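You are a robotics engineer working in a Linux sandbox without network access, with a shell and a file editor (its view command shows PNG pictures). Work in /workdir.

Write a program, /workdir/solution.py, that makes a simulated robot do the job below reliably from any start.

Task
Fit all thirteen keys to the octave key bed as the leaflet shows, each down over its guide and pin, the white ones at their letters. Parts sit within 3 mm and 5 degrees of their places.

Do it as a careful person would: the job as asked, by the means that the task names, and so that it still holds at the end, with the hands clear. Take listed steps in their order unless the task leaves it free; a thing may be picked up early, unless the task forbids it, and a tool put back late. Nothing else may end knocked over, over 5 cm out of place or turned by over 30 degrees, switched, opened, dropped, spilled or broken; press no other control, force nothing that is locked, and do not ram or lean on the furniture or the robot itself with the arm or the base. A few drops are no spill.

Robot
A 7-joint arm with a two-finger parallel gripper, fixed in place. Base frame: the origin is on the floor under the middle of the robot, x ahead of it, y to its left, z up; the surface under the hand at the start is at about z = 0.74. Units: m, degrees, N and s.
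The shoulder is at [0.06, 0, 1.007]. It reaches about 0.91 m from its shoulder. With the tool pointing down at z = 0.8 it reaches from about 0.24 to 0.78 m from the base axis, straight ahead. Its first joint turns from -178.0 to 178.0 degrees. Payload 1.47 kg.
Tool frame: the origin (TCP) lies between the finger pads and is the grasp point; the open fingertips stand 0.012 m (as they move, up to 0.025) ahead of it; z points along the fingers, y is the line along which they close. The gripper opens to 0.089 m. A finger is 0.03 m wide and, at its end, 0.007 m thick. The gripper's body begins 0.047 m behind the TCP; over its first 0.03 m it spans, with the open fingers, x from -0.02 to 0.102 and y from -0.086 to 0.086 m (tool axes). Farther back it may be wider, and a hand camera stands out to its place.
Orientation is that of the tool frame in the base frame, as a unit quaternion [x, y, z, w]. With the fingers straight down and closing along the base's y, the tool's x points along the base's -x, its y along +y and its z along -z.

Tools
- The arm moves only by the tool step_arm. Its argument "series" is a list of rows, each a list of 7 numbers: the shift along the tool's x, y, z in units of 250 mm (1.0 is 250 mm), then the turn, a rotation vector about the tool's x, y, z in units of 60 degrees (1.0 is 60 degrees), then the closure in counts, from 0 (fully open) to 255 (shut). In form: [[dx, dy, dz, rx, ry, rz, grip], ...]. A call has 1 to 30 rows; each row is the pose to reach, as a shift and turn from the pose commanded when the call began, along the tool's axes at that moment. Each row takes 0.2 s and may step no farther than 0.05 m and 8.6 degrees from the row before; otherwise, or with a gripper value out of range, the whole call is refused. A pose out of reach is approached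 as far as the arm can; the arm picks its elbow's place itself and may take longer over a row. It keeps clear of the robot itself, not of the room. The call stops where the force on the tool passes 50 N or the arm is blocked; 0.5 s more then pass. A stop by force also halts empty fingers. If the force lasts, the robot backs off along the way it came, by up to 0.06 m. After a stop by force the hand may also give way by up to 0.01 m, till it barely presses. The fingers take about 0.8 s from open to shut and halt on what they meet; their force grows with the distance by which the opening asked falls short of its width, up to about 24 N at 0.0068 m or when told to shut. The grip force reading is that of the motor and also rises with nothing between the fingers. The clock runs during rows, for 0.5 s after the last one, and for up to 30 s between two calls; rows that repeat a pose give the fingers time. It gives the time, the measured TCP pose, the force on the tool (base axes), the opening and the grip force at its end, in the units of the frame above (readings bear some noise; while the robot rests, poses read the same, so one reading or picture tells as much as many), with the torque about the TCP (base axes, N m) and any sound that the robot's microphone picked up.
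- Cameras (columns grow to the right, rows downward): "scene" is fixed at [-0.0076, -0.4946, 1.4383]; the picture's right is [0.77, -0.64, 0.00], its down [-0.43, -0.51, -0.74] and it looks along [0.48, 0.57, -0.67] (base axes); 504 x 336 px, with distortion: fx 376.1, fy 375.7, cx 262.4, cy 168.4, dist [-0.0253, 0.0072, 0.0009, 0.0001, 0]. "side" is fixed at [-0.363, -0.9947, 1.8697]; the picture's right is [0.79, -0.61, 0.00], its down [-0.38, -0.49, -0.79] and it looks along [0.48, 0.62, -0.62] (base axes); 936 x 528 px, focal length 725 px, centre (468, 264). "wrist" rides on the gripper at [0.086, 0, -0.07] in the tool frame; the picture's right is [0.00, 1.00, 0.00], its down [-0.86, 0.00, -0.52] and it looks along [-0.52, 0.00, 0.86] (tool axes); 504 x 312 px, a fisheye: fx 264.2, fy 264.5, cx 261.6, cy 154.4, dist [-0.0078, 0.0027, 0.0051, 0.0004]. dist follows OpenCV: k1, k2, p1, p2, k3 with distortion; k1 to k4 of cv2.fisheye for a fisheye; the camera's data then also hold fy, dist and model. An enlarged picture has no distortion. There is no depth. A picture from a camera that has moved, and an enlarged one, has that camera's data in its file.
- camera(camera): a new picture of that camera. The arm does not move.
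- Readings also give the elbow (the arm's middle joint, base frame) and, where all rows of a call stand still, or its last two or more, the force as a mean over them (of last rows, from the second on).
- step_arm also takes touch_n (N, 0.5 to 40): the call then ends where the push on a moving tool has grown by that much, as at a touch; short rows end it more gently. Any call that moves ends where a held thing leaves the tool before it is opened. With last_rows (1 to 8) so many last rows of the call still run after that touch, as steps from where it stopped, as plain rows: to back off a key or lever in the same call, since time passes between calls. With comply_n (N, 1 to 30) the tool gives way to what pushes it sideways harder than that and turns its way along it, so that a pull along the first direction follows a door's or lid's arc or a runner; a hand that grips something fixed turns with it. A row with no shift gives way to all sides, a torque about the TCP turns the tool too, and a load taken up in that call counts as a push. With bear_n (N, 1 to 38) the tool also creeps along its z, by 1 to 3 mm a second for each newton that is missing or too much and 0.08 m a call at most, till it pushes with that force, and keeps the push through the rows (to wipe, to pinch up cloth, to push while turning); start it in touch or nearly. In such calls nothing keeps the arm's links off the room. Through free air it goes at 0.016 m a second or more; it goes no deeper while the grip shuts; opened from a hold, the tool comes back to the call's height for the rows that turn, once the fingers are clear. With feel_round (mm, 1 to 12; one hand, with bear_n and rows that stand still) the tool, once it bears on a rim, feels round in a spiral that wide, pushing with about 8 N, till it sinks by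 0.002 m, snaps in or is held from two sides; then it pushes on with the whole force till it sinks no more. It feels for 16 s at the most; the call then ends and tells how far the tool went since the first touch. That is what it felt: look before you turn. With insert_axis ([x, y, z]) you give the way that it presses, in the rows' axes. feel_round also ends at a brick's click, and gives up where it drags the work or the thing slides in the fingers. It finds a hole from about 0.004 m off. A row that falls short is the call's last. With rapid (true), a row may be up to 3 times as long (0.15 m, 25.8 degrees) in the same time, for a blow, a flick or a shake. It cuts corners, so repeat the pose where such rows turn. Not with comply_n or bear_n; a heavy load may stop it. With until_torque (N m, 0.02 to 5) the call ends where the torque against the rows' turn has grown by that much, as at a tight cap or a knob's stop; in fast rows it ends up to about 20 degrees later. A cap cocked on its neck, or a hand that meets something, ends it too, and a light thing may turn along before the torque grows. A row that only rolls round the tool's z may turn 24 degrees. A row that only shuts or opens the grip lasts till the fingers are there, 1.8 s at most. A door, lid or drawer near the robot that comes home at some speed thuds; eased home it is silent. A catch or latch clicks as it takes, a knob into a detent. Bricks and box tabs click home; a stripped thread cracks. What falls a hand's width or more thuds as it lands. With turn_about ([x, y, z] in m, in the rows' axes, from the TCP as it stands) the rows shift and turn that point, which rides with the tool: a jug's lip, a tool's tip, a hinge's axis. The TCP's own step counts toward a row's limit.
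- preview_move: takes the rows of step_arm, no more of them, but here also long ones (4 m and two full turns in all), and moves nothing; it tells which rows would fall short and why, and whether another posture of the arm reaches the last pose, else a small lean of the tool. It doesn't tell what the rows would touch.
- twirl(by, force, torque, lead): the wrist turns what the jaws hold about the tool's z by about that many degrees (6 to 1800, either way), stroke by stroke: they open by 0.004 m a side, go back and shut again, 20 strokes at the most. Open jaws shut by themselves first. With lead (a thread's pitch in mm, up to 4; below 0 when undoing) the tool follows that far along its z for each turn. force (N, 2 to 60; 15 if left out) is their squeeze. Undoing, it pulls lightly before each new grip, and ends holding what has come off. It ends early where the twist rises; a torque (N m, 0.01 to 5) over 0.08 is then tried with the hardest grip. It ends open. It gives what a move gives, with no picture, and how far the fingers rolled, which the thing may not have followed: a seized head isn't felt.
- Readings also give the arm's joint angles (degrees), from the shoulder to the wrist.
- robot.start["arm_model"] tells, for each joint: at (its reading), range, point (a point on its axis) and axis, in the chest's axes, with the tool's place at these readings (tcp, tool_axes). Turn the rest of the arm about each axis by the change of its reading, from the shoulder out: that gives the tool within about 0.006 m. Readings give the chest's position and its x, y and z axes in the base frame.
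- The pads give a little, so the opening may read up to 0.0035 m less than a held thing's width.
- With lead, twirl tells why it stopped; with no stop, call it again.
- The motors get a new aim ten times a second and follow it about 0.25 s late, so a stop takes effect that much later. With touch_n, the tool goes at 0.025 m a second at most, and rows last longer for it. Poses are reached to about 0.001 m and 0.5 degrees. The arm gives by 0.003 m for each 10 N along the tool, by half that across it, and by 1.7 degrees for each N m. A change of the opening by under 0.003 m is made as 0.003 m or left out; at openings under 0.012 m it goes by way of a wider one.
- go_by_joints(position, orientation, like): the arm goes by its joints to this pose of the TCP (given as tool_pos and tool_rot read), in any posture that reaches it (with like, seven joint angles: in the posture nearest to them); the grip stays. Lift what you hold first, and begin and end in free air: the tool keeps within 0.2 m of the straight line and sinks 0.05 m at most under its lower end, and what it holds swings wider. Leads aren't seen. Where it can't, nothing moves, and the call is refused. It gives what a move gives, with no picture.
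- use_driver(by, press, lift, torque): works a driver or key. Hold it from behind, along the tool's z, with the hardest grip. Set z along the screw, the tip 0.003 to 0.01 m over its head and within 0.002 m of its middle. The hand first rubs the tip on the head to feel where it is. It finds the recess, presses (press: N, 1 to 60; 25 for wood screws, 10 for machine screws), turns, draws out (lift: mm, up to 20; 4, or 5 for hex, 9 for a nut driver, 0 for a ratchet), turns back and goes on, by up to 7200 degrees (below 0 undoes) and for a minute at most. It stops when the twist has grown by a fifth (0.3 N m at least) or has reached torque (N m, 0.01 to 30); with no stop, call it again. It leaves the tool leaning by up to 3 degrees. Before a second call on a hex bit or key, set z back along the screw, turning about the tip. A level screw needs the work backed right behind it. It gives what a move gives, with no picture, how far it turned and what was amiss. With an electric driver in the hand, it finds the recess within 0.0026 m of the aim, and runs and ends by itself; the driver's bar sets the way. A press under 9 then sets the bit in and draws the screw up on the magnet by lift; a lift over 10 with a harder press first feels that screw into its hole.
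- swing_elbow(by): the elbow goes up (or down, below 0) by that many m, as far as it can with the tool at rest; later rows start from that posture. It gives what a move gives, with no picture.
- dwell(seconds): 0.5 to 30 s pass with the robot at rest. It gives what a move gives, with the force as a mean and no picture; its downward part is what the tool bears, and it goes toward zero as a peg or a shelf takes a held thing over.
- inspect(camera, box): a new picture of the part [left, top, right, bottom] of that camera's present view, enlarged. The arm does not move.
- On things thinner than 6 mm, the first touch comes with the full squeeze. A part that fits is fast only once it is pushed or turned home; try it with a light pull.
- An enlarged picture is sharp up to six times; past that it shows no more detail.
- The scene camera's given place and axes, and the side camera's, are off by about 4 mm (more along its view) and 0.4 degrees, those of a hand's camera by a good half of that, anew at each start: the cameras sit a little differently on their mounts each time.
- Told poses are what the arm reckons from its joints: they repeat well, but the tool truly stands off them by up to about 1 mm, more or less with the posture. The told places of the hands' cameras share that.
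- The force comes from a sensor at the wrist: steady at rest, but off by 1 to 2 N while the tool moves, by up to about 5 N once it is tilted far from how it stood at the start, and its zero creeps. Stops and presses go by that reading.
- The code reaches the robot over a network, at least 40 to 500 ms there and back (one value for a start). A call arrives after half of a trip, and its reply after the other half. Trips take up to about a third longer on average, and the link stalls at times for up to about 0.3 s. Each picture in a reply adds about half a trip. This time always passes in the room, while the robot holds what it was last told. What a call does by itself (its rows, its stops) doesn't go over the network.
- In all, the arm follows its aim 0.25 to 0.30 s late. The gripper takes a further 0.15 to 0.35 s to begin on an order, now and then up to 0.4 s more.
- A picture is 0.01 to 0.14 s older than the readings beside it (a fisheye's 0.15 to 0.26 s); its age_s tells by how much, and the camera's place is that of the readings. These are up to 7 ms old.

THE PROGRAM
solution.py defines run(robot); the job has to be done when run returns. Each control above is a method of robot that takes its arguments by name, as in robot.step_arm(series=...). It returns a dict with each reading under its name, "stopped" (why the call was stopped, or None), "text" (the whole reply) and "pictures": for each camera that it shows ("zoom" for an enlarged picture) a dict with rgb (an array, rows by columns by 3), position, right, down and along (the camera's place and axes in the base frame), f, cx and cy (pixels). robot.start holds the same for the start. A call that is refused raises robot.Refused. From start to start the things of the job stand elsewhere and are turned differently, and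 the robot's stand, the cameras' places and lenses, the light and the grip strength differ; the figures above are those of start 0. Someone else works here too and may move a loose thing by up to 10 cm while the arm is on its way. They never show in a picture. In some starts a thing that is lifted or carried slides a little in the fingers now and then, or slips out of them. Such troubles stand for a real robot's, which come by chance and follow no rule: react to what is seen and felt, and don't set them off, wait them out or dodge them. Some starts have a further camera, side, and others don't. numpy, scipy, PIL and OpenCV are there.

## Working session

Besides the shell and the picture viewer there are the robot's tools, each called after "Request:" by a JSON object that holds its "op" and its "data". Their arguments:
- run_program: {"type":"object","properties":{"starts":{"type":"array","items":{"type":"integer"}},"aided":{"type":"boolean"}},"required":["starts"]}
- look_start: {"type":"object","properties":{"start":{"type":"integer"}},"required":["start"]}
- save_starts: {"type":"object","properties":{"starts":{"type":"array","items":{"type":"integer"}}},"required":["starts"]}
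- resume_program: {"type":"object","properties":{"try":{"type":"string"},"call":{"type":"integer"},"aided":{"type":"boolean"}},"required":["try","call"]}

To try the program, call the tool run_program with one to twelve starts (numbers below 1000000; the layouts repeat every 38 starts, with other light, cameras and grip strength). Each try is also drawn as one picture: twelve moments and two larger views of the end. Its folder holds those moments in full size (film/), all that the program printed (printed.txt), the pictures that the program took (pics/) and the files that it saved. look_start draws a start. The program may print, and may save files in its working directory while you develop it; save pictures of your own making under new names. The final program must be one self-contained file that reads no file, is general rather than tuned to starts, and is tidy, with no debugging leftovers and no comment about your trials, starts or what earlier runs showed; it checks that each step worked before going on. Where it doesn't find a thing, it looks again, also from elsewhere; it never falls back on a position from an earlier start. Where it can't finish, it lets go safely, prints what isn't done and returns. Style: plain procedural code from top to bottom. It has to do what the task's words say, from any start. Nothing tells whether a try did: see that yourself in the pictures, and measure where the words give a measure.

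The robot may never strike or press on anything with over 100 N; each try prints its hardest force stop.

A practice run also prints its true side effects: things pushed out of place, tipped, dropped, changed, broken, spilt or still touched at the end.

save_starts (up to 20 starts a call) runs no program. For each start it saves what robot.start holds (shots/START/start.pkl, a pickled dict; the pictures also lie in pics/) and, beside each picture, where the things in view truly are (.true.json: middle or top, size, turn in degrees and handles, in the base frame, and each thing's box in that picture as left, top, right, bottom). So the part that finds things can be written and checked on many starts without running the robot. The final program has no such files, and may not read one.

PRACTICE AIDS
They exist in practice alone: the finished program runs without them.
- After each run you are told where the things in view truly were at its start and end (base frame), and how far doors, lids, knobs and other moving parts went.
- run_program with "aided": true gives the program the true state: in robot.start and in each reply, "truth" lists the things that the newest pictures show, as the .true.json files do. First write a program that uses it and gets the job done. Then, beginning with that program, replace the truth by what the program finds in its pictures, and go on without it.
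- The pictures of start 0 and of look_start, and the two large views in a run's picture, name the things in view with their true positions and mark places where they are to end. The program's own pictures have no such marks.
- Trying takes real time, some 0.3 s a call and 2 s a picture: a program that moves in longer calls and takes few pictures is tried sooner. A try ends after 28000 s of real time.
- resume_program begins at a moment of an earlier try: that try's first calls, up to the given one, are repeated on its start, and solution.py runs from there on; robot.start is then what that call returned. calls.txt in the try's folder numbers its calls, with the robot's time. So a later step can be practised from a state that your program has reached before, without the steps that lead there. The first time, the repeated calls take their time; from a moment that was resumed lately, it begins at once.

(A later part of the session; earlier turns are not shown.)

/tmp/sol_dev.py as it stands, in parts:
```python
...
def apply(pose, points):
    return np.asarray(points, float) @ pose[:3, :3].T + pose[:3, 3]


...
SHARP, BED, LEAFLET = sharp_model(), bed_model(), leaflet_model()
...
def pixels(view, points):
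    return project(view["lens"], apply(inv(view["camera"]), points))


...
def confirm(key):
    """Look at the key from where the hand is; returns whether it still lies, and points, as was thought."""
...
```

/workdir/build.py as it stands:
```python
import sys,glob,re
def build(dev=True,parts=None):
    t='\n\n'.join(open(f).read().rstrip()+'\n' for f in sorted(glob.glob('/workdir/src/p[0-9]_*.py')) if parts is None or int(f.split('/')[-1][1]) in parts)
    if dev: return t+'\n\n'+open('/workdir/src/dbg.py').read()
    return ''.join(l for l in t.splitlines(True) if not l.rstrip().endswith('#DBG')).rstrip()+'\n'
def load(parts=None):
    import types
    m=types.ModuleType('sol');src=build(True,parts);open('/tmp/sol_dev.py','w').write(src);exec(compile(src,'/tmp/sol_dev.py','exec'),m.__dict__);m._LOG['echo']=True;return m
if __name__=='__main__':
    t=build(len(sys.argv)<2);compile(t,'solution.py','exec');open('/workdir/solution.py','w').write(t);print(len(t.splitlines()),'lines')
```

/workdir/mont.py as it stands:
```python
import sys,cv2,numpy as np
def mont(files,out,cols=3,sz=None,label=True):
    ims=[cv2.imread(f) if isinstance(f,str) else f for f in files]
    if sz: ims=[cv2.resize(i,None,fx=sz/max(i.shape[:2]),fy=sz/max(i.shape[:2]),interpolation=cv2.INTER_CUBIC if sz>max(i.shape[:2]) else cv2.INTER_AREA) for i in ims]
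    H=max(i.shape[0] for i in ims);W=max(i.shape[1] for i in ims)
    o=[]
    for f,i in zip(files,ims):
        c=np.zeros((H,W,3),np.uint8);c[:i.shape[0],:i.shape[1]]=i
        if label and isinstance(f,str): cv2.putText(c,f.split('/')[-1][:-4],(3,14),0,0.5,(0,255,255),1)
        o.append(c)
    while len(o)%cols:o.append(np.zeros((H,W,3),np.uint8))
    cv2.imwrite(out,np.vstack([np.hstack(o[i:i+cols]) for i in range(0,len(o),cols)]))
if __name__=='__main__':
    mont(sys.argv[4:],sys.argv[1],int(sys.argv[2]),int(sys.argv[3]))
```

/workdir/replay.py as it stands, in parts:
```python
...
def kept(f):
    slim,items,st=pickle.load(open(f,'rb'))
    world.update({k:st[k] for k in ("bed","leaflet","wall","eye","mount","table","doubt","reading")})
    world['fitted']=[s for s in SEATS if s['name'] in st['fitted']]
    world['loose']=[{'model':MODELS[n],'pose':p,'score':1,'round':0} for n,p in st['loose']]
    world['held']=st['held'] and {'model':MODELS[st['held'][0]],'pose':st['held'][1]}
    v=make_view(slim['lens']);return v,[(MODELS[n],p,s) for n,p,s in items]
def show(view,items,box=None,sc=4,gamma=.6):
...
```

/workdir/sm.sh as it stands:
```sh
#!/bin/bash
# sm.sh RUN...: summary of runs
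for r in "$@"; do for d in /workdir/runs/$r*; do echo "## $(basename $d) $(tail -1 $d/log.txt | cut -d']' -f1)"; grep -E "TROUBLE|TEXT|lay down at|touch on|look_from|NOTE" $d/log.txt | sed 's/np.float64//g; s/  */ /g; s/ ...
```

```bash
cd /workdir; N=40 W=170 ./sm.sh 026_start66 026_start64; N=16 ./sm.sh 026_start4 026_start5 026_start7 026_start60 026_start69
```

```text
## 026_start66 [662.2|369
[79.3|40] TROUBLE the key slipped out of the fingers
[93.0|50] NOTE look round sharp 4 0.70 [468.78 254.3 770.34 -68.56 -164.24 -1.8 ]
[113.1|59] NOTE look round sharp 4 0.69 [468.8 254.44 769.88 -69.15 -165.57 -0.25]
[318.9|181] lay down at 0 [160.57 658.27 740.51 0. 0. -53.69]
[374.6|218] TROUBLE the key is not where it was
[410.6|240] NOTE look round sharp 4 0.32 [126.8 15.05 744.97 -116.16 10.8 123.56]
[431.9|249] TROUBLE the key is not where it was
[439.7|254] TROUBLE the key is not where it was
[449.1|260] TROUBLE the key is not where it was
[465.3|270] lay down at 0 [420.57 338.27 740.51 0. 0. -1.83]
[478.1|278] TROUBLE the key is not where it was
[488.0|283] TROUBLE the key is not where it was
[497.4|288] TROUBLE the key is not where it was
[506.9|293] TROUBLE the key is not where it was
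[516.1|298] TROUBLE the key is not where it was
[525.9|304] TROUBLE the key is not where it was
[535.5|309] TROUBLE the key is not where it was
[545.0|314] TROUBLE the key is not where it was
[574.0|328] TROUBLE the key sits badly in the fingers
[574.0|328] lay down at 0 [180.57 358.27 740.51 0. 0. 26.4 ]
[590.1|337] TROUBLE the key is not where it was
[621.5|354] NOTE look round sharp 4 0.78 [179.7 361.36 769.68 41.32 -175.02 0.5 ]
[645.7|362] lay down at 1 [160.57 378.27 790.91 75.69 58.19 58.19]
## 026_start64 [764.0|493
[238.4|146] TROUBLE the key is not where it was
[510.1|347] TROUBLE the key slipped out of the fingers
[526.5|357] NOTE look round A 4 0.95 [539.6 -233.82 740.07 -0.47 0.28 104.52]
[552.4|364] TROUBLE the key slipped out of the fingers
[568.0|374] NOTE look round A 4 0.86 [618.47 -242.9 759.18 -163.78 74.46 0.4 ]
[590.6|382] NOTE look round A 4 0.87 [618.77 -242.6 759.56 163.84 -74.54 -0.08]
[619.8|390] lay down at 1 [429.54 -91.21 814.82 89.52 -10.88 -10.88]
[629.3|396] TROUBLE something lies where the key was to be set down
[629.3|396] lay down at 1 [369.54 -111.21 814.82 89.03 -15.51 -15.51]
[635.7|401] TROUBLE something lies where the key was to be set down
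[635.7|401] lay down at 1 [309.54 -131.21 814.82 88.08 -21.74 -21.74]
[641.8|406] TROUBLE something lies where the key was to be set down
[641.8|406] lay down at 1 [529.54 68.79 814.82 89.83 6.55 6.55]
[649.3|411] TROUBLE something lies where the key was to be set down
[649.3|411] lay down at 1 [529.54 148.79 814.82 89.23 13.8 13.8 ]
[655.9|416] TROUBLE something lies where the key was to be set down
[655.9|416] lay down at 1 [369.54 228.79 814.82 86.67 28.55 28.55]
[663.7|421] TROUBLE something lies where the key was to be set down
[663.7|421] lay down at 1 [289.54 228.79 814.82 84.94 35.1 35.1 ]
[670.1|426] TROUBLE something lies where the key was to be set down
[670.1|426] lay down at 1 [429.54 248.79 814.82 87.12 26.59 26.59]
[678.3|432] TROUBLE something lies where the key was to be set down
[678.3|432] lay down at 1 [349.54 288.79 814.82 84.94 35.12 35.12]
[684.7|437] TROUBLE something lies where the key was to be set down
[684.7|437] lay down at 1 [489.54 268.79 814.82 87.44 25.1 25.1 ]
[691.8|442] TROUBLE something lies where the key was to be set down
[691.8|442] lay down at 1 [549.54 8.79 814.82 90. 0.81 0.81]
[699.1|447] TROUBLE something lies where the key was to be set down
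[699.1|447] lay down at 1 [509.54 -91.21 814.82 89.67 -9.01 -9.01]
[705.6|452] TROUBLE something lies where the key was to be set down
[705.6|452] lay down at 1 [449.54 -151.21 814.82 88.88 -16.64 -16.64]
[712.0|457] TROUBLE something lies where the key was to be set down
[712.0|457] lay down at 1 [389.54 -171.21 814.82 88.12 -21.52 -21.52]
[718.3|462] TROUBLE something lies where the key was to be set down
[718.3|462] lay down at 1 [329.54 -191.21 814.82 86.87 -27.68 -27.68]
[724.6|467] TROUBLE something lies where the key was to be set down
[724.6|467] lay down at 1 [529.54 -151.21 814.82 89.21 -14.01 -14.01]
[731.7|472] TROUBLE something lies where the key was to be set down
[731.7|472] lay down at 1 [549.54 208.79 814.82 88.67 18.12 18.12]
[739.5|477] TROUBLE something lies where the key was to be set down
## 026_start43 [1017.1|592
[188.0|109] TEXT {'heard': 'thud'}
[188.0|109] TROUBLE the key slipped out of the fingers
[216.4|126] NOTE look round sharp 4 0.90 [392.27 263.65 744.85 80.69 -60.95 81.48]
[239.5|133] lay down at 2 [418.28 -158.28 745.32 -53.45 -78.01 -53.45]
[274.1|149] lay down at 1 [418.28 -158.28 789.97 88.58 -18.7 -18.7 ]
[304.9|162] lay down at 0 [398.28 -158.28 739.57 -0. -0. -115.07]
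[309.6|163] TEXT {'heard': 'thud'}
[309.6|163] TROUBLE the key slipped out of the fingers
[335.6|180] NOTE look round sharp 4 0.89 [391.72 -130.39 744.52 -69.08 -67.93 -70.22]
[358.0|189] lay down at 2 [418.28 -158.28 745.32 -53.45 -78.01 -53.45]
[385.8|203] lay down at 1 [418.28 -158.28 789.97 88.58 -18.7 -18.7 ]
[416.6|216] lay down at 0 [398.28 -158.28 739.57 -0. -0. -115.07]
[520.6|284] TROUBLE the key slipped out of the fingers
[532.3|293] NOTE look round sharp 4 0.88 [486.3 -196.46 745.09 -52.79 -78.56 -52.35]
[552.9|303] NOTE look round sharp 4 0.86 [486.37 -196.65 744.72 -51.13 -76.93 -53.09]
[574.0|311] lay down at 1 [418.28 -158.28 789.97 88.88 16.61 16.61]
## 026_start45 [696.1|402
## 026_start47 [809.4|443
[223.9|119] lay down at 0 [497.12 288.52 740.43 0. 0. -11.57]
[307.6|161] lay down at 0 [217.12 688.52 740.43 0. 0. -12.85]
[578.1|312] TROUBLE the fingers did not close on the key
[743.4|407] lay down at 0 [237.12 628.52 740.43 0. 0. 29.26]
## 026_start49 [673.6|443
[389.1|251] touch on the way down [-0.02 0.32 -0.57 0. -0.23 0.04]
[395.6|255] TROUBLE the fingers did not close on the key
[618.7|406] lay down at 0 [459.94 110.03 739.28 0. 0. -74.62]
## 026_start50 [1028.0|598
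[72.5|41] TROUBLE the key slipped out of the fingers
[90.0|55] NOTE look round sharp 4 0.89 [285.12 223.11 745.86 -6.12 -93.61 -5.14]
[111.9|63] lay down at 1 [250.96 355.79 789.84 80.38 48.08 48.08]
[116.3|64] TEXT {'heard': 'thud'}
[116.3|64] TROUBLE the key slipped out of the fingers
[137.6|79] NOTE look round sharp 4 0.87 [298.36 299.65 745.54 18.2 -90.85 17.9 ]
[160.0|86] lay down at 1 [390.96 215.79 789.84 87.26 25.93 25.93]
[165.4|88] TROUBLE the key has turned in the fingers
[165.4|88] lay down at 2 [130.96 575.79 745.19 -74.42 -65.82 -74.42]
[195.3|101] TROUBLE the key slipped out of the fingers
[209.7|111] NOTE look round sharp 4 0.87 [135.46 575.33 744.42 -72.48 -65.86 -74.37]
[230.8|118] lay down at 1 [430.96 315.79 789.84 71.39 65.89 65.89]
[266.8|132] lay down at 0 [450.96 295.79 739.44 -0. -0. -142.89]
[278.3|137] TROUBLE the key slipped out of the fingers
[301.5|152] NOTE look round sharp 4 0.86 [450.02 298.15 738.88 0.17 -0.07 -142.09]
[446.0|236] TROUBLE the key is not where it was
## 026_start58 [710.9|425
[649.0|388] lay down at 0 [452.23 124.05 739.71 0. 0. -72.45]
## 026_start70 [662.7|417
## 026_start71 [600.1|422
[444.6|305] TROUBLE the fingers did not close on the key
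## 026_start60 [703.8|424
[595.9|362] TROUBLE the fingers did not close on the key
## 026_start69 [637.5|443
[518.5|363] lay down at 0 [269.77 561.3 739.26 0. 0. -65.49]
[572.8|402] lay down at 0 [249.77 541.3 739.26 0. 0. -64.32]
```

```bash
cd /workdir && awk -F'[][|]' '$2>505 && $2<636' runs/026_start64/log.txt | grep -v "kept\|posture\|travel\|  miss\|gone?" | sed 's/np.float64//g; s/  */ /g; s/\[ /[/g' | cut -c1-210
```

```text
[506.9|345] follow 4 {'touch_n': 3} miss [0.59 -0.13 0.64 -0.35 -0.03 0.28] q [-7.5, 35.3, -17.8, 102.9, 15.1, 44.2, 133.7] F [0.0, -0.4, 0.2] [0.08, 0.0, 0.01] op 0.03 
[508.7|346] follow 3 {} miss [0.66 -0.01 0.64 -0.23 -0.02 0.28] q [-7.5, 35.3, -17.9, 102.9, 15.1, 44.2, 133.7] F [0.1, -0.3, 0.3] [0.07, 0.01, 0.01] op 0.02 
[508.7|346] gripped 22.40 22.60 20.90 [0.66 -0.01 0.64 -0.23 -0.02 0.28]
[510.1|347] follow 5 {} miss [0.69 -0.11 1.04 -0.22 -0.13 0.28] q [-5.5, 26.9, -20.8, 100.3, 11.6, 54.9, 135.9] F [0.0, -0.3, -0.1] [0.06, 0.0, 0.01] op 0.00 stopped in row 5: the held thing left the tool; the 
[510.1|347] TROUBLE the key slipped out of the fingers
[511.5|348] follow 4 {} miss [0.28 -0.34 -0.28 -0. 0. -0.11] q [-4.8, 22.7, -22.1, 95.2, 9.5, 64.1, 137.3] F [0.0, -0.3, 0.1] [0.06, -0.01, 0.01] op 0.00 
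[517.1|349] follow 25 {} miss [0.04 0.01 -0.32 0.14 -0.13 -0.26] q [-4.9, -21.1, -21.8, 145.4, -16.7, 25.0, 12.0] F [-0.2, 0.1, -1.4] [-0.04, -0.12, 0.01] op 0.09 
[519.5|351] follow 8 {} miss [0.14 0.18 -0.18 -0.1 -0.11 0.08] q [27.5, -11.9, -75.4, 128.9, 32.9, 44.2, -38.4] F [0.4, -0.8, -0.9] [0.14, -0.03, 0.07] op 0.09 
[524.2|354] follow 8 {} miss [-0.23 0.28 0.24 -0.05 -0.22 0.08] q [-29.0, 22.0, 3.4, 84.3, -1.5, 73.9, 1.0] F [-0.1, -0.5, 0.2] [0.09, -0.02, 0.01] op 0.09 
[526.5|356] follow 8 {} miss [-0.06 -0.11 -0.17 0.09 0.2 0.17] q [-11.1, -2.6, 9.4, 127.9, -46.2, 50.4, 47.5] F [-0.4, 0.4, -0.5] [-0.07, -0.07, 0.03] op 0.09 
[526.5|357] fallen 34 [0.95, 0.95, 0.95, 0.95, 0.95, 0.95, 0.95, 0.95, 0.95, 0.95, 0.95, 0.95] turned [0.95, 0.55, 0.64, 0.62, 0.48, 0.56, 0.43, 0.53]
[526.5|357] NOTE look round A 4 0.95 [539.6 -233.82 740.07 -0.47 0.28 104.52]
[526.5|357] ===== A
[526.5|357] grip A 0.00 [-0. -48. 36.9 127.28 127.28 0. ] 32.60
[544.2|358] follow 27 {} miss [-0.47 0.06 0.12 0.33 0.16 -0.18] q [-22.0, 25.5, -0.8, 100.9, 0.1, 53.6, 142.5] F [0.1, -0.4, 0.2] [0.08, 0.01, 0.01] op 0.03 
[544.2|359] confirm A [array([0.98, 0.5 ])] [0.11 0.11 0.34 -0.01 -0. -0.01]
[545.9|360] follow 4 {} miss [0.12 0.04 -0.14 -0.23 -0.02 -0.19] q [-22.1, 29.1, -1.0, 102.8, 0.9, 48.2, 141.8] F [-0.3, -0.3, 0.2] [0.07, -0.04, 0.0] op 0.03 
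[546.7|361] follow 1 {} miss [-0.14 -0.13 -0.24 -0.34 -0.04 -0.19] q [-22.0, 30.0, -1.0, 102.9, 1.0, 47.2, 141.7] F [0.0, -0.6, 0.3] [0.1, 0.0, 0.01] op 0.03 
[548.8|362] follow 4 {'touch_n': 3} miss [-0.24 -0.16 -0.04 -0.21 -0.14 -0.19] q [-21.8, 33.5, -1.3, 103.6, 1.4, 43.0, 141.5] F [-0.2, -0.6, 0.3] [0.12, -0.04, 0.02] op 0.03 
[550.6|363] follow 3 {} miss [-0.27 -0.06 -0.14 -0.21 -0.14 0.27] q [-21.7, 33.5, -1.4, 103.6, 1.5, 43.0, 141.9] F [-0.1, -0.4, 0.1] [0.1, -0.02, 0.02] op 0.02 
[550.6|363] gripped 22.80 22.60 21.20 [-0.27 -0.06 -0.14 -0.21 -0.14 0.27]
[552.4|364] follow 5 {} miss [0.5 0.55 -0.14 -0.21 -0.14 0.27] q [-22.3, 25.1, -0.7, 100.8, 0.6, 54.2, 142.5] F [0.0, -0.4, 0.2] [0.09, -0.01, 0.0] op 0.00 stopped in row 5: the held thing left the tool; the co
[552.4|364] TROUBLE the key slipped out of the fingers
[553.8|365] follow 4 {} miss [-0.07 -0.12 -0.18 -0. -0. 0. ] q [-21.8, 20.9, -1.3, 95.9, 0.8, 63.3, 142.4] F [0.0, -0.6, 0.1] [0.13, -0.01, 0.0] op 0.00 
[559.4|366] follow 25 {} miss [0.19 -0.31 -0.35 -0.18 -0.12 0.19] q [-20.5, -20.2, -5.5, 146.1, -4.9, 24.2, 4.0] F [-0.2, -0.1, -1.2] [0.0, -0.11, 0.01] op 0.09 
[561.8|368] follow 8 {} miss [0.43 -0.27 0.34 0.05 -0.03 -0.22] q [-8.4, -3.6, -41.8, 128.2, 43.9, 49.5, -46.2] F [0.5, -0.8, -1.0] [0.15, -0.03, 0.09] op 0.09 
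[565.7|371] follow 8 {} miss [-0.29 0.26 -0.16 -0.09 0.14 0.05] q [-31.2, 21.4, 6.6, 85.2, -2.6, 73.5, 1.6] F [-0.2, -0.6, 0.1] [0.11, -0.03, 0.0] op 0.09 
[568.0|373] follow 8 {} miss [0.03 -0.02 -0.83 0.1 0.2 -0.14] q [-13.9, -3.0, 12.7, 128.2, -45.8, 50.5, 47.1] F [-0.4, 0.6, -0.3] [-0.07, -0.07, 0.02] op 0.09 
[568.0|374] fallen 34 [0.86, 0.86, 0.86, 0.86, 0.86, 0.86, 0.86, 0.86, 0.86, 0.86, 0.86, 0.86] turned [0.86, 0.0, 0.64, 0.59, 0.49, 0.5, 0.41, 0.46]
[568.0|374] NOTE look round A 4 0.86 [618.47 -242.9 759.18 -163.78 74.46 0.4 ]
[583.5|375] follow 8 {} miss [0.04 0.1 0.37 -0.1 -0.16 0.11] q [-18.3, -4.9, -5.2, 131.6, -1.3, 23.6, 1.2] F [-0.4, -0.2, -1.0] [0.01, -0.12, 0.04] op 0.09 
[585.9|377] follow 8 {} miss [0.44 -0.1 -0. -0.04 0.03 -0.05] q [-28.6, 10.4, -17.4, 112.9, 48.8, 52.4, -44.8] F [0.5, -1.0, -0.6] [0.16, 0.01, 0.09] op 0.09 
[588.2|379] follow 8 {} miss [0.03 -0.09 0.44 -0.07 0.25 0.04] q [-14.3, 42.6, -17.9, 53.5, 11.9, 85.2, -5.0] F [-0.2, -0.4, 0.4] [0.09, -0.03, 0.01] op 0.09 
[590.6|381] follow 8 {} miss [-0.14 -0.09 -0.19 -0.14 -0.15 -0.03] q [23.9, 10.9, -27.9, 113.9, -39.8, 47.6, 39.6] F [-0.3, 0.4, -0.5] [-0.07, -0.06, 0.02] op 0.09 
[590.6|382] fallen 35 [0.87, 0.87, 0.87, 0.87, 0.87, 0.87, 0.87, 0.87, 0.87, 0.87, 0.87, 0.87] turned [0.87, 0.56, 0.63, 0.6, 0.45, 0.49, 0.48, 0.57]
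[590.6|382] NOTE look round A 4 0.87 [618.77 -242.6 759.56 163.84 -74.54 -0.08]
[590.6|382] ===== A
[590.6|382] grip A 86.33 [1.7 54.21 -11.31 31.3 -31.3 85.99] 20.40
[611.7|384] follow 28 {} miss [0.01 0.29 -0.28 0.17 0.19 -0.12] q [-39.1, 27.9, -1.2, 104.7, 52.3, 53.9, 64.2] F [0.8, -1.4, -0.3] [0.2, 0.07, 0.14] op 0.02 
[611.7|385] confirm fallen A 0.85 [0.11 0.26 0.02 -0.1 0.08 -0.03]
[613.5|386] follow 4 {} miss [-0.18 0.1 0.4 0.1 0.23 -0. ] q [-35.8, 34.0, 1.3, 102.7, 55.7, 47.6, 63.4] F [1.0, -1.2, -0.6] [0.19, 0.07, 0.15] op 0.02 
[614.4|387] follow 1 {} miss [0.12 0.16 0.41 -0.07 -0.36 -0.02] q [-36.3, 35.1, 1.7, 102.6, 56.5, 47.4, 62.2] F [0.8, -1.3, -0.3] [0.19, 0.05, 0.14] op 0.02 
[616.6|388] follow 4 {'touch_n': 3} miss [0.46 -0.3 -0.01 -0.07 -0.36 -0.02] q [-36.6, 39.3, 2.4, 101.6, 58.5, 45.3, 58.9] F [0.7, -1.4, -0.2] [0.2, 0.07, 0.15] op 0.02 
[618.2|389] follow 3 {} miss [0.46 -0.24 -0.13 -0.07 -0.36 -0.02] q [-36.6, 39.2, 2.4, 101.6, 58.5, 45.3, 58.9] F [0.6, -1.5, -0.2] [0.2, 0.07, 0.15] op 0.01 
[618.2|389] gripped 13.20 13.40 20.60 [0.46 -0.24 -0.13 -0.07 -0.36 -0.02]
[619.8|390] follow 5 {} miss [0.23 -0.29 -0.07 -0.07 -0.36 -0.02] q [-35.4, 29.3, 0.0, 102.6, 53.3, 51.6, 67.6] F [0.9, -1.4, -0.6] [0.2, 0.09, 0.15] op 0.01 
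[619.8|390] lay down at 1 [429.54 -91.21 814.82 89.52 -10.88 -10.88]
[623.2|391] follow 14 {} miss [0.14 0.12 0.13 -0.11 -0.07 -0.04] q [1.0, 2.1, -6.6, 129.0, -30.8, 53.8, 128.2] F [-0.3, 0.3, 0.0] [0.04, -0.05, 0.03] op 0.01 
[625.2|392] follow 7 {} miss [0.97 -0.42 0.2 0.19 -0.31 0.26] q [10.4, 3.0, 1.7, 130.8, -44.6, 77.8, 138.7] F [0.1, 0.2, 0.7] [0.12, -0.03, 0.0] op 0.01 
[625.2|393] in hand A 0.81 73 [-0.06 -0.88 0.14 0.04 0. 0.09] free 1.00 [-0.04 0.14 0.33 0.01 -0.03 -0.03]
[626.2|394] follow 1 {} miss [0.5 0.47 -0.36 0.16 -0.23 0.13] q [10.3, 4.6, 1.7, 131.5, -45.1, 76.2, 140.4] F [-0.2, 0.3, 0.5] [0.1, -0.05, 0.04] op 0.01 
[627.9|395] follow 10 {'touch_n': 3} miss [49.15 0.98 -40.41 0.2 -0.26 0.04] q [10.2, 6.7, 1.5, 132.2, -45.8, 74.1, 142.2] F [0.0, 0.1, 0.6] [0.12, -0.03, 0.02] op 0.01 stopped in row 3: the force on the tool c
[627.9|395] laid [-1.21 -0.61 54.57]
[629.3|396] follow 4 {} miss [0.54 0.42 -0.14 0.07 -0.09 -0.01] q [10.6, 0.3, 1.9, 129.4, -43.7, 81.2, 135.9] F [-0.1, 0.3, 0.7] [0.13, -0.05, 0.02] op 0.01 
[629.3|396] TROUBLE something lies where the key was to be set down
[629.3|396] lay down at 1 [369.54 -111.21 814.82 89.03 -15.51 -15.51]
[630.8|397] follow 4 {} miss [0.43 -0.11 0.48 -0.39 -0.13 -0.17] q [9.1, -4.8, 0.6, 139.5, -42.3, 79.1, 140.8] F [0.0, 0.1, 1.0] [0.17, -0.05, 0.01] op 0.01 
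[630.8|398] in hand A 0.20 75 [-0.29 0.23 -0. -0.03 -0. 0.31] free 0.42 [0.06 -3.83 -0.01 -0.94 -0.01 0.61]
[630.8|398] SLID 0.55 [0.47 -6.85 -1.32 5.49 -0.01 0.16]
[632.6|399] follow 1 {} miss [0.27 -0.32 -0.18 0.09 -0.12 0.16] q [9.0, -3.1, 0.6, 140.4, -43.0, 77.0, 142.9] F [0.4, 0.2, 0.9] [0.15, -0.02, -0.02] op 0.01 
[634.3|400] follow 10 {'touch_n': 3} miss [48.89 0.1 -40.55 0.03 -0.03 0.13] q [8.7, -0.6, 0.5, 141.1, -43.8, 74.6, 144.9] F [-0.2, 0.3, 2.0] [0.13, 0.0, 0.0] op 0.01 stopped in row 3: the force on the tool cha
[634.3|400] laid [-0.4 -0.54 54.51]
[635.7|401] follow 4 {} miss [-0.19 -0.03 -0.07 0.09 -0.12 0.16] q [9.2, -7.8, 1.2, 138.2, -41.6, 82.5, 138.5] F [-0.1, 0.1, 0.9] [0.15, -0.06, 0.01] op 0.01 
[635.7|401] TROUBLE something lies where the key was to be set down
[635.7|401] lay down at 1 [309.54 -131.21 814.82 88.08 -21.74 -21.74]
```

```bash
cd /workdir && ls runs/026_start64/dbg/*.jpg | sed -n '78,100p' | xargs -n1 basename | tr '\n' ' '; grep "|395\]" runs/026_start64/log.txt | head -1; F=$(ls runs/026_start64/dbg/*laying.jpg | head -3); C=$(ls runs/026_start64/dbg/*confirm.jpg | tail -1); python3 mont.py tmp/fs.png 4 420 $C $F; ls runs/026_start64/film
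```

```text
078_fallen.jpg 079_fallen.jpg 080_fallen.jpg 081_confirm.jpg 082_laying.jpg 083_laying.jpg 084_laying.jpg 085_laying.jpg 086_laying.jpg 087_laying.jpg 088_laying.jpg 089_laying.jpg 090_laying.jpg 091_laying.jpg 092_laying.jpg 093_laying.jpg 094_laying.jpg 095_laying.jpg 096_laying.jpg 097_laying.jpg 098_laying.jpg 099_laying.jpg 100_laying.jpg [627.9|395] follow 10 {'touch_n': 3} miss [ 49.15   0.98 -40.41   0.2   -0.26   0.04] q [10.2, 6.7, 1.5, 132.2, -45.8, 74.1, 142.2] F [0.0, 0.1, 0.6] [0.12, -0.03, 0.02] op 0.01 stopped in row 3: the force on the tool changed by as much as was asked; the commanded pose now lies on the row's line, as far along as the tool got
00_0s.png
01_40s.png
02_64s.png
03_98s.png
04_140s.png
05_180s.png
06_252s.png
07_312s.png
08_431s.png
09_614s.png
10_683s.png
11_764s.png
```

View /workdir/tmp/fs.png

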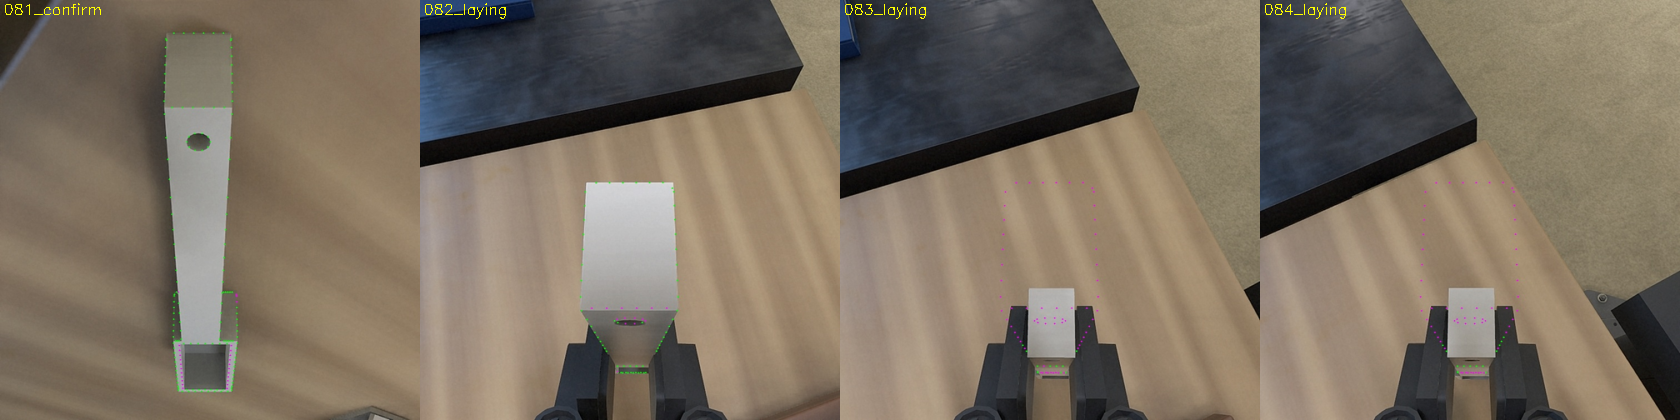

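View /workdir/runs/026_start64/film.png

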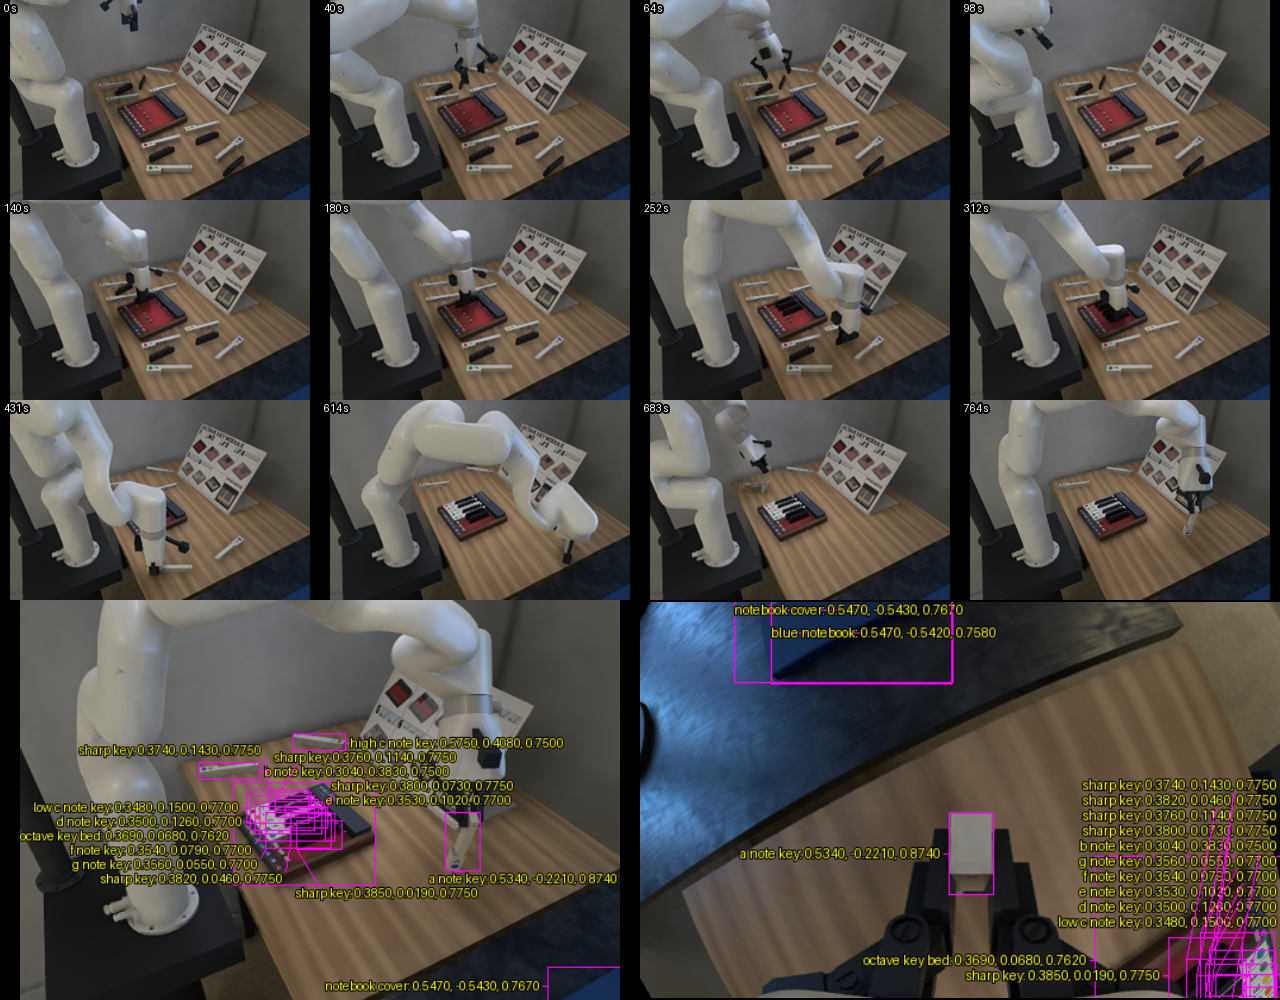

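```bash
cd /workdir && awk -F'[][|]' '($2>78 && $2<116) || ($2>355)' runs/026_start66/log.txt | grep -v "kept\|posture\|travel\|  miss\|gone?\|follow\|   key \|\] bar " | sed 's/np.float64//g; s/  */ /g; s/\[ /[/g' | cut -c1-230
```

```text
[79.3|40] TROUBLE the key slipped out of the fingers
[93.0|50] fallen 26 [0.7, 0.69, 0.69, 0.68, 0.68, 0.67, 0.67, 0.64, 0.64, 0.51, 0.51, 0.49] turned [0.68, 0.0, 0.0, 0.0, 0.67, 0.0, 0.48, 0.0]
[93.0|50] NOTE look round sharp 4 0.70 [468.78 254.3 770.34 -68.56 -164.24 -1.8 ]
[113.1|59] fallen 23 [0.69, 0.68, 0.68, 0.68, 0.68, 0.68, 0.68, 0.67, 0.67, 0.67, 0.5, 0.46] turned [0.68, 0.0, 0.41, 0.0, 0.68, 0.0, 0.5, 0.0]
[113.1|59] NOTE look round sharp 4 0.69 [468.8 254.44 769.88 -69.15 -165.57 -0.25]
[367.6|213] in hand sharp 0.77 91 [-0.21 -0.12 -0. 0. 0. -0.31] free 0.78 [-0.07 0.27 -0.64 0.79 0.03 -0.08]
[367.6|213] hole 0.88
[367.6|213] bed from here 0.74 35 [0.11 -0.02 -0.04 -0.02 0.02 0.06] aim [0.3 0.1 0.07 0.19 -0.15 0.16]
[367.6|213] before letting go [-0.01 -0.37 22.28 0.25 -0.37 22.5 ]
[371.3|216] seated G sharp [0.72, 0.77, 0.75] [-0.1 -0.25 -0.34 0. -0.07 0.39]
[371.3|216] ===== A sharp
[371.3|216] grip sharp 11.33 [-0. -13.63 37.79 122.05 122.05 -10.68] 21.50
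[374.6|218] confirm sharp [array([0.41, 0.48]), array([0.45, 0.36])] [-9.02 14.26 0.07 -0. -0. 3.87]
[374.6|218] TROUBLE the key is not where it was
[380.3|221] keys [('F', 0.8, 345, 134, -138)]
[410.6|240] fallen 29 [0.32, 0.27, 0.25, 0.0, 0.0, 0.0, 0.0, 0.0, 0.0, 0.0, 0.0, 0.0] turned [0.0, 0.0, 0.0, 0.0, 0.27, 0.0, 0.0, 0.0]
[410.6|240] NOTE look round sharp 4 0.32 [126.8 15.05 744.97 -116.16 10.8 123.56]
[423.5|244] keys [('low C', 0.71, 319, 262, -42), ('F', 0.9, 345, 133, -139)]
[428.6|247] keys [('E', 0.87, 510, 458, -46), ('A', 0.77, 499, 308, -46), ('sharp', 0.64, 469, 253, -45)]
[428.6|247] ===== A sharp
[428.6|247] grip sharp 12.00 [-0. -36. 38.17 127.28 127.28 0. ] 21.50
[431.9|249] confirm sharp [array([0.48, 0.78]), array([0.43, 0.43])] [-1.97 0.74 0.02 0.01 -0.01 -1.31]
[431.9|249] TROUBLE the key is not where it was
[436.0|252] keys [('low C', 0.77, 318, 263, -42), ('F', 0.95, 345, 134, -139), ('A', 0.81, 499, 308, -46), ('sharp', 0.61, 481, 92, -45), ('sharp', 0.57, 471, 256, -45)]
[436.0|252] ===== A sharp
[436.0|252] grip sharp 0.00 [-0. -18. 38.17 127.28 127.28 0. ] 21.50
[439.7|254] confirm sharp [array([0. , 0.38]), array([0. , 0.32])] [5.16 -18.27 -0.04 0.01 0.02 0.53]
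[439.7|254] TROUBLE the key is not where it was
[445.4|258] keys [('F', 0.88, 345, 134, -138), ('A', 0.62, 499, 308, -46)]
[445.4|258] ===== A sharp
[445.4|258] grip sharp 14.40 [-0. -18. 50.17 127.28 127.28 0. ] 21.50
[449.1|260] confirm sharp [array([0.51, 0.95]), array([0.39, 0.41])] [-0.84 -4.66 0.64 -0. -0.01 -1.44]
[449.1|260] TROUBLE the key is not where it was
[453.2|263] keys [('low C', 0.78, 318, 263, -42), ('F', 0.93, 344, 134, -139), ('A', 0.81, 499, 308, -46), ('sharp', 0.62, 471, 256, -45)]
[453.2|263] ===== A sharp
[453.2|263] grip sharp 13.00 [-0. -36. 38.17 127.28 127.28 0. ] 18.50
[456.7|265] confirm sharp [array([0.59, 0.8 ]), array([0.47, 0.48])] [-1.09 -3.34 0.14 -0.02 -0.01 -1.41]
[463.6|269] gripped 11.50 11.50 20.50 [-0.06 0.07 -0.05 -0.17 -0.17 0.24]
[465.3|270] lay down at 0 [420.57 338.27 740.51 0. 0. -1.83]
[467.6|272] in hand sharp 0.43 93 [-0.42 -0.57 0.02 0. -0.03 -0.95] free 0.61 [-0.13 2.61 4.95 5.21 -0.03 0.12]
[467.6|272] SLID 0.68 [0.67 1.08 5.04 2.84 0.05 0.99]
[473.6|274] laid [0.54 -0.07 5.3 ]
[476.8|276] ===== A sharp
[476.8|276] grip sharp 0.00 [-0. -18. 38.17 127.28 127.28 0. ] 21.50
[478.1|278] confirm sharp [array([0.43, 1. ]), array([0.36, 0.48])] [-1.71 -0.85 0.47 0.01 -0. -1.85]
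[478.1|278] TROUBLE the key is not where it was
[483.4|281] keys [('low C', 0.8, 318, 263, -42), ('E', 0.91, 509, 457, -46), ('A', 0.75, 499, 308, -46), ('sharp', 0.52, 420, 341, -4)]
[483.4|281] ===== A sharp
[483.4|281] grip sharp 0.00 [-0. -18. 38.17 127.28 127.28 0. ] 21.50
[488.0|283] confirm sharp [array([0.51, 1. ]), array([0.49, 0.36])] [-0.6 -4.17 0.57 0.01 -0. 0.98]
[488.0|283] TROUBLE the key is not where it was
[493.0|286] keys [('low C', 0.82, 318, 262, -42), ('E', 0.89, 509, 457, -46), ('A', 0.78, 498, 308, -46), ('sharp', 0.58, 420, 341, -4)]
[493.0|286] ===== A sharp
[493.0|286] grip sharp 0.00 [-0. -18. 38.17 127.28 127.28 0. ] 21.50
[497.4|288] confirm sharp [array([0.41, 0.98]), array([0.49, 0.4 ])] [-0.11 -4.27 0.68 0.01 -0.01 0.67]
[497.4|288] TROUBLE the key is not where it was
[502.5|291] keys [('low C', 0.81, 318, 262, -42), ('E', 0.86, 509, 457, -46), ('A', 0.76, 498, 307, -46), ('sharp', 0.59, 671, 281, -45), ('sharp', 0.62, 420, 341, -4)]
[502.5|291] ===== A sharp
[502.5|291] grip sharp 0.00 [-0. -18. 38.17 127.28 127.28 0. ] 21.50
[506.9|293] confirm sharp [array([0.46, 1. ]), array([0.42, 0.65])] [-0.45 -4.11 0.54 0.01 -0. 0.68]
[506.9|293] TROUBLE the key is not where it was
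[512.0|296] keys [('low C', 0.82, 318, 263, -42), ('E', 0.88, 509, 457, -46), ('A', 0.77, 499, 308, -46), ('sharp', 0.54, 420, 341, -4)]
[512.0|296] ===== A sharp
[512.0|296] grip sharp 0.00 [-0. -18. 38.17 127.28 127.28 0. ] 21.50
[516.1|298] confirm sharp [array([0. , 0.35]), array([0. , 0.41])] [-0.18 13.69 -0.08 0. -0. -179.76]
[516.1|298] TROUBLE the key is not where it was
[520.2|301] keys [('A', 0.83, 499, 308, -46)]
[520.2|301] ===== A sharp
[520.2|301] grip sharp 0.00 [-0. -18. 38.17 127.28 127.28 0. ] 21.50
[525.9|304] confirm sharp [array([0.47, 1. ]), array([0.51, 0.36])] [-0.43 -4.13 0.74 0. -0.01 0.68]
[525.9|304] TROUBLE the key is not where it was
[531.0|307] keys [('low C', 0.79, 318, 263, -42), ('E', 0.88, 509, 457, -46), ('A', 0.74, 498, 308, -46), ('sharp', 0.54, 420, 341, -4)]
[531.0|307] ===== A sharp
[531.0|307] grip sharp 0.00 [-0. -18. 38.17 127.28 127.28 0. ] 21.50
[535.5|309] confirm sharp [array([0.5, 1. ]), array([0.47, 0.48])] [-0.24 -4.13 0.71 0. -0. 0.41]
[535.5|309] TROUBLE the key is not where it was
[540.5|312] keys [('low C', 0.8, 318, 263, -42), ('E', 0.92, 509, 457, -46), ('A', 0.76, 499, 308, -46), ('sharp', 0.57, 420, 341, -4)]
[540.5|312] ===== A sharp
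[540.5|312] grip sharp 0.00 [-0. -18. 38.17 127.28 127.28 0. ] 21.50
[545.0|314] confirm sharp [array([0.48, 0.95]), array([0.47, 0.24])] [-0.31 -3.99 0.69 0.01 -0.01 0.61]
[545.0|314] TROUBLE the key is not where it was
[550.1|317] keys [('low C', 0.79, 318, 263, -42), ('E', 0.88, 509, 457, -46), ('A', 0.74, 499, 308, -46), ('sharp', 0.5, 420, 340, 176)]
[550.1|317] ===== A sharp
[550.1|317] grip sharp 0.00 [-0. -18. 38.17 127.28 127.28 0. ] 21.50
[557.2|319] confirm sharp [array([0.62, 0.6 ]), array([0.52, 0.68])] [-0.08 -2.86 0.59 -0.02 -0.02 0.73]
[566.1|324] gripped 11.50 11.50 20.50 [0.1 0.06 -0.09 -0.24 -0.05 -0.05]
[574.0|328] in hand sharp 0.56 90 [-0.56 1.19 -0. -0. -0.09 -0.05] free 0.57 [-0.17 0.69 -1.67 1.82 -0.07 -0.25]
[574.0|328] SLID 0.70 [-1.14 1.38 -5.91 2.34 -0.1 -0.23]
[574.0|328] hole 0.45
[574.0|328] bed from here 0.85 198 [0.35 -0.1 -0.01 0. 0.01 -0.02] aim [-0.31 0.54 0.38 -0.08 -0.01 -0.17]
[574.0|328] TROUBLE the key sits badly in the fingers
[574.0|328] lay down at 0 [180.57 358.27 740.51 0. 0. 26.4 ]
[578.4|330] in hand sharp 0.67 101 [-0.08 -0.04 0.02 0. -0.04 0.08] free 0.76 [0.05 0.2 0.41 0.27 -0.05 0.02]
[583.8|332] laid [-0.21 -0.37 -4.47]
[587.3|334] ===== A sharp
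[587.3|334] grip sharp 0.00 [-0. -18. 38.17 127.28 127.28 0. ] 21.50
[590.1|337] confirm sharp [array([0.54, 0.57]), array([0.42, 0.67])] [1.27 -1.3 -0.14 -0. 0. 0.16]
[590.1|337] TROUBLE the key is not where it was
[596.8|340] keys [('D', 0.8, 85, 497, -43), ('low C', 0.87, 318, 262, -42)]
[621.5|354] fallen 34 [0.78, 0.78, 0.78, 0.77, 0.77, 0.77, 0.77, 0.77, 0.77, 0.76, 0.75, 0.75] turned [0.78, 0.32, 0.5, 0.36, 0.77, 0.35, 0.51, 0.34]
[621.5|354] NOTE look round sharp 4 0.78 [179.7 361.36 769.68 41.32 -175.02 0.5 ]
[621.5|354] ===== A sharp
[621.5|354] grip sharp 88.53 [0. 19.18 -7.28 31.3 -31.3 85.99] 21.50
[637.1|357] confirm fallen sharp 0.88 [-0.51 -0.2 -0.62 0.45 -0.38 -0.03]
[644.0|361] gripped 11.50 11.50 21.10 [0.18 -0.33 0.53 -0.02 0.14 0.07]
[645.7|362] lay down at 1 [160.57 378.27 790.91 75.69 58.19 58.19]
[651.5|364] in hand sharp 0.40 52 [-0.01 -0.35 -0.02 0.02 0. 0.14] free 0.50 [-0.08 -2.08 -0.21 0.38 -0.01 -0.16]
[651.5|364] SLID 0.83 [0.09 -0.05 1.17 1.96 -0.04 -0.05]
[657.3|366] laid [0.06 -0.45 -1.11]
```

```bash
cd /workdir && ls runs/026_start66/dbg/*.jpg | xargs -n1 basename | tr '\n' ' '; cat > /tmp/x.py <<'EOF'
from replay import *
fs=sorted(glob.glob('runs/026_start66/dbg/*fallen.pkl'))
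cf=sorted(glob.glob('runs/026_start66/dbg/*confirm.pkl'))
ims=[]
for f in fs[4:8]+[cf[-1],cf[-2]]:
    v,items=kept(f)
    pts=pixels(v,apply(items[0][1],SHARP['corners']));c=(pts.min(0)+pts.max(0))/2;h=int(max(pts.max(0)-pts.min(0))/2+12)
    H,W=v['rgb'].shape[:2];h=min(h,H//2,W//2)
    x0=int(np.clip(c[0]-h,0,W-2*h));y0=int(np.clip(c[1]-h,0,H-2*h))
    ims.append(cv2.resize(show(v,items if f!=cf[-2] else [],(x0,y0,x0+2*h,y0+2*h),500/2/h),(500,500)))
cv2.imwrite('tmp/fs.png',np.vstack([np.hstack(ims[:3]),np.hstack(ims[3:])]))
EOF
python3 - < /tmp/x.py
```

```text
001_bed.jpg 002_leaflet.jpg 003_leaflet.jpg 004_calib.jpg 005_calib.jpg 006_calib.jpg 007_calib.jpg 008_calib.jpg 009_calib.jpg 010_calib.jpg 011_keys.jpg 012_keys.jpg 013_keys.jpg 014_keys.jpg 015_confirm.jpg 016_fallen.jpg 017_fallen.jpg 018_fallen.jpg 019_fallen.jpg 020_fallen.jpg 021_fallen.jpg 022_fallen.jpg 023_fallen.jpg 024_keys.jpg 025_keys.jpg 026_keys.jpg 027_keys.jpg 028_keys.jpg 029_keys.jpg 030_keys.jpg 031_keys.jpg 032_keys.jpg 033_keys.jpg 034_keys.jpg 035_confirm.jpg 036_seat.jpg 037_seat.jpg 038_seat.jpg 039_seated.jpg 040_confirm.jpg 041_seat.jpg 042_seat.jpg 043_seat.jpg 044_seated.jpg 045_confirm.jpg 046_seat.jpg 047_seat.jpg 048_seat.jpg 049_seated.jpg 050_confirm.jpg 051_laying.jpg 052_confirm.jpg 053_seat.jpg 054_seat.jpg 055_seat.jpg 056_seated.jpg 057_confirm.jpg 058_keys.jpg 059_fallen.jpg 060_fallen.jpg 061_fallen.jpg 062_fallen.jpg 063_keys.jpg 064_keys.jpg 065_confirm.jpg 066_keys.jpg 067_confirm.jpg 068_keys.jpg 069_confirm.jpg 070_keys.jpg 071_confirm.jpg 072_laying.jpg 073_confirm.jpg 074_keys.jpg 075_confirm.jpg 076_keys.jpg 077_confirm.jpg 078_keys.jpg 079_confirm.jpg 080_keys.jpg 081_confirm.jpg 082_keys.jpg 083_confirm.jpg 084_keys.jpg 085_confirm.jpg 086_keys.jpg 087_confirm.jpg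 088_keys.jpg 089_confirm.jpg 090_seat.jpg 091_laying.jpg 092_confirm.jpg 093_keys.jpg 094_fallen.jpg 095_fallen.jpg 096_fallen.jpg 097_fallen.jpg 098_confirm.jpg 099_laying.jpg 
```

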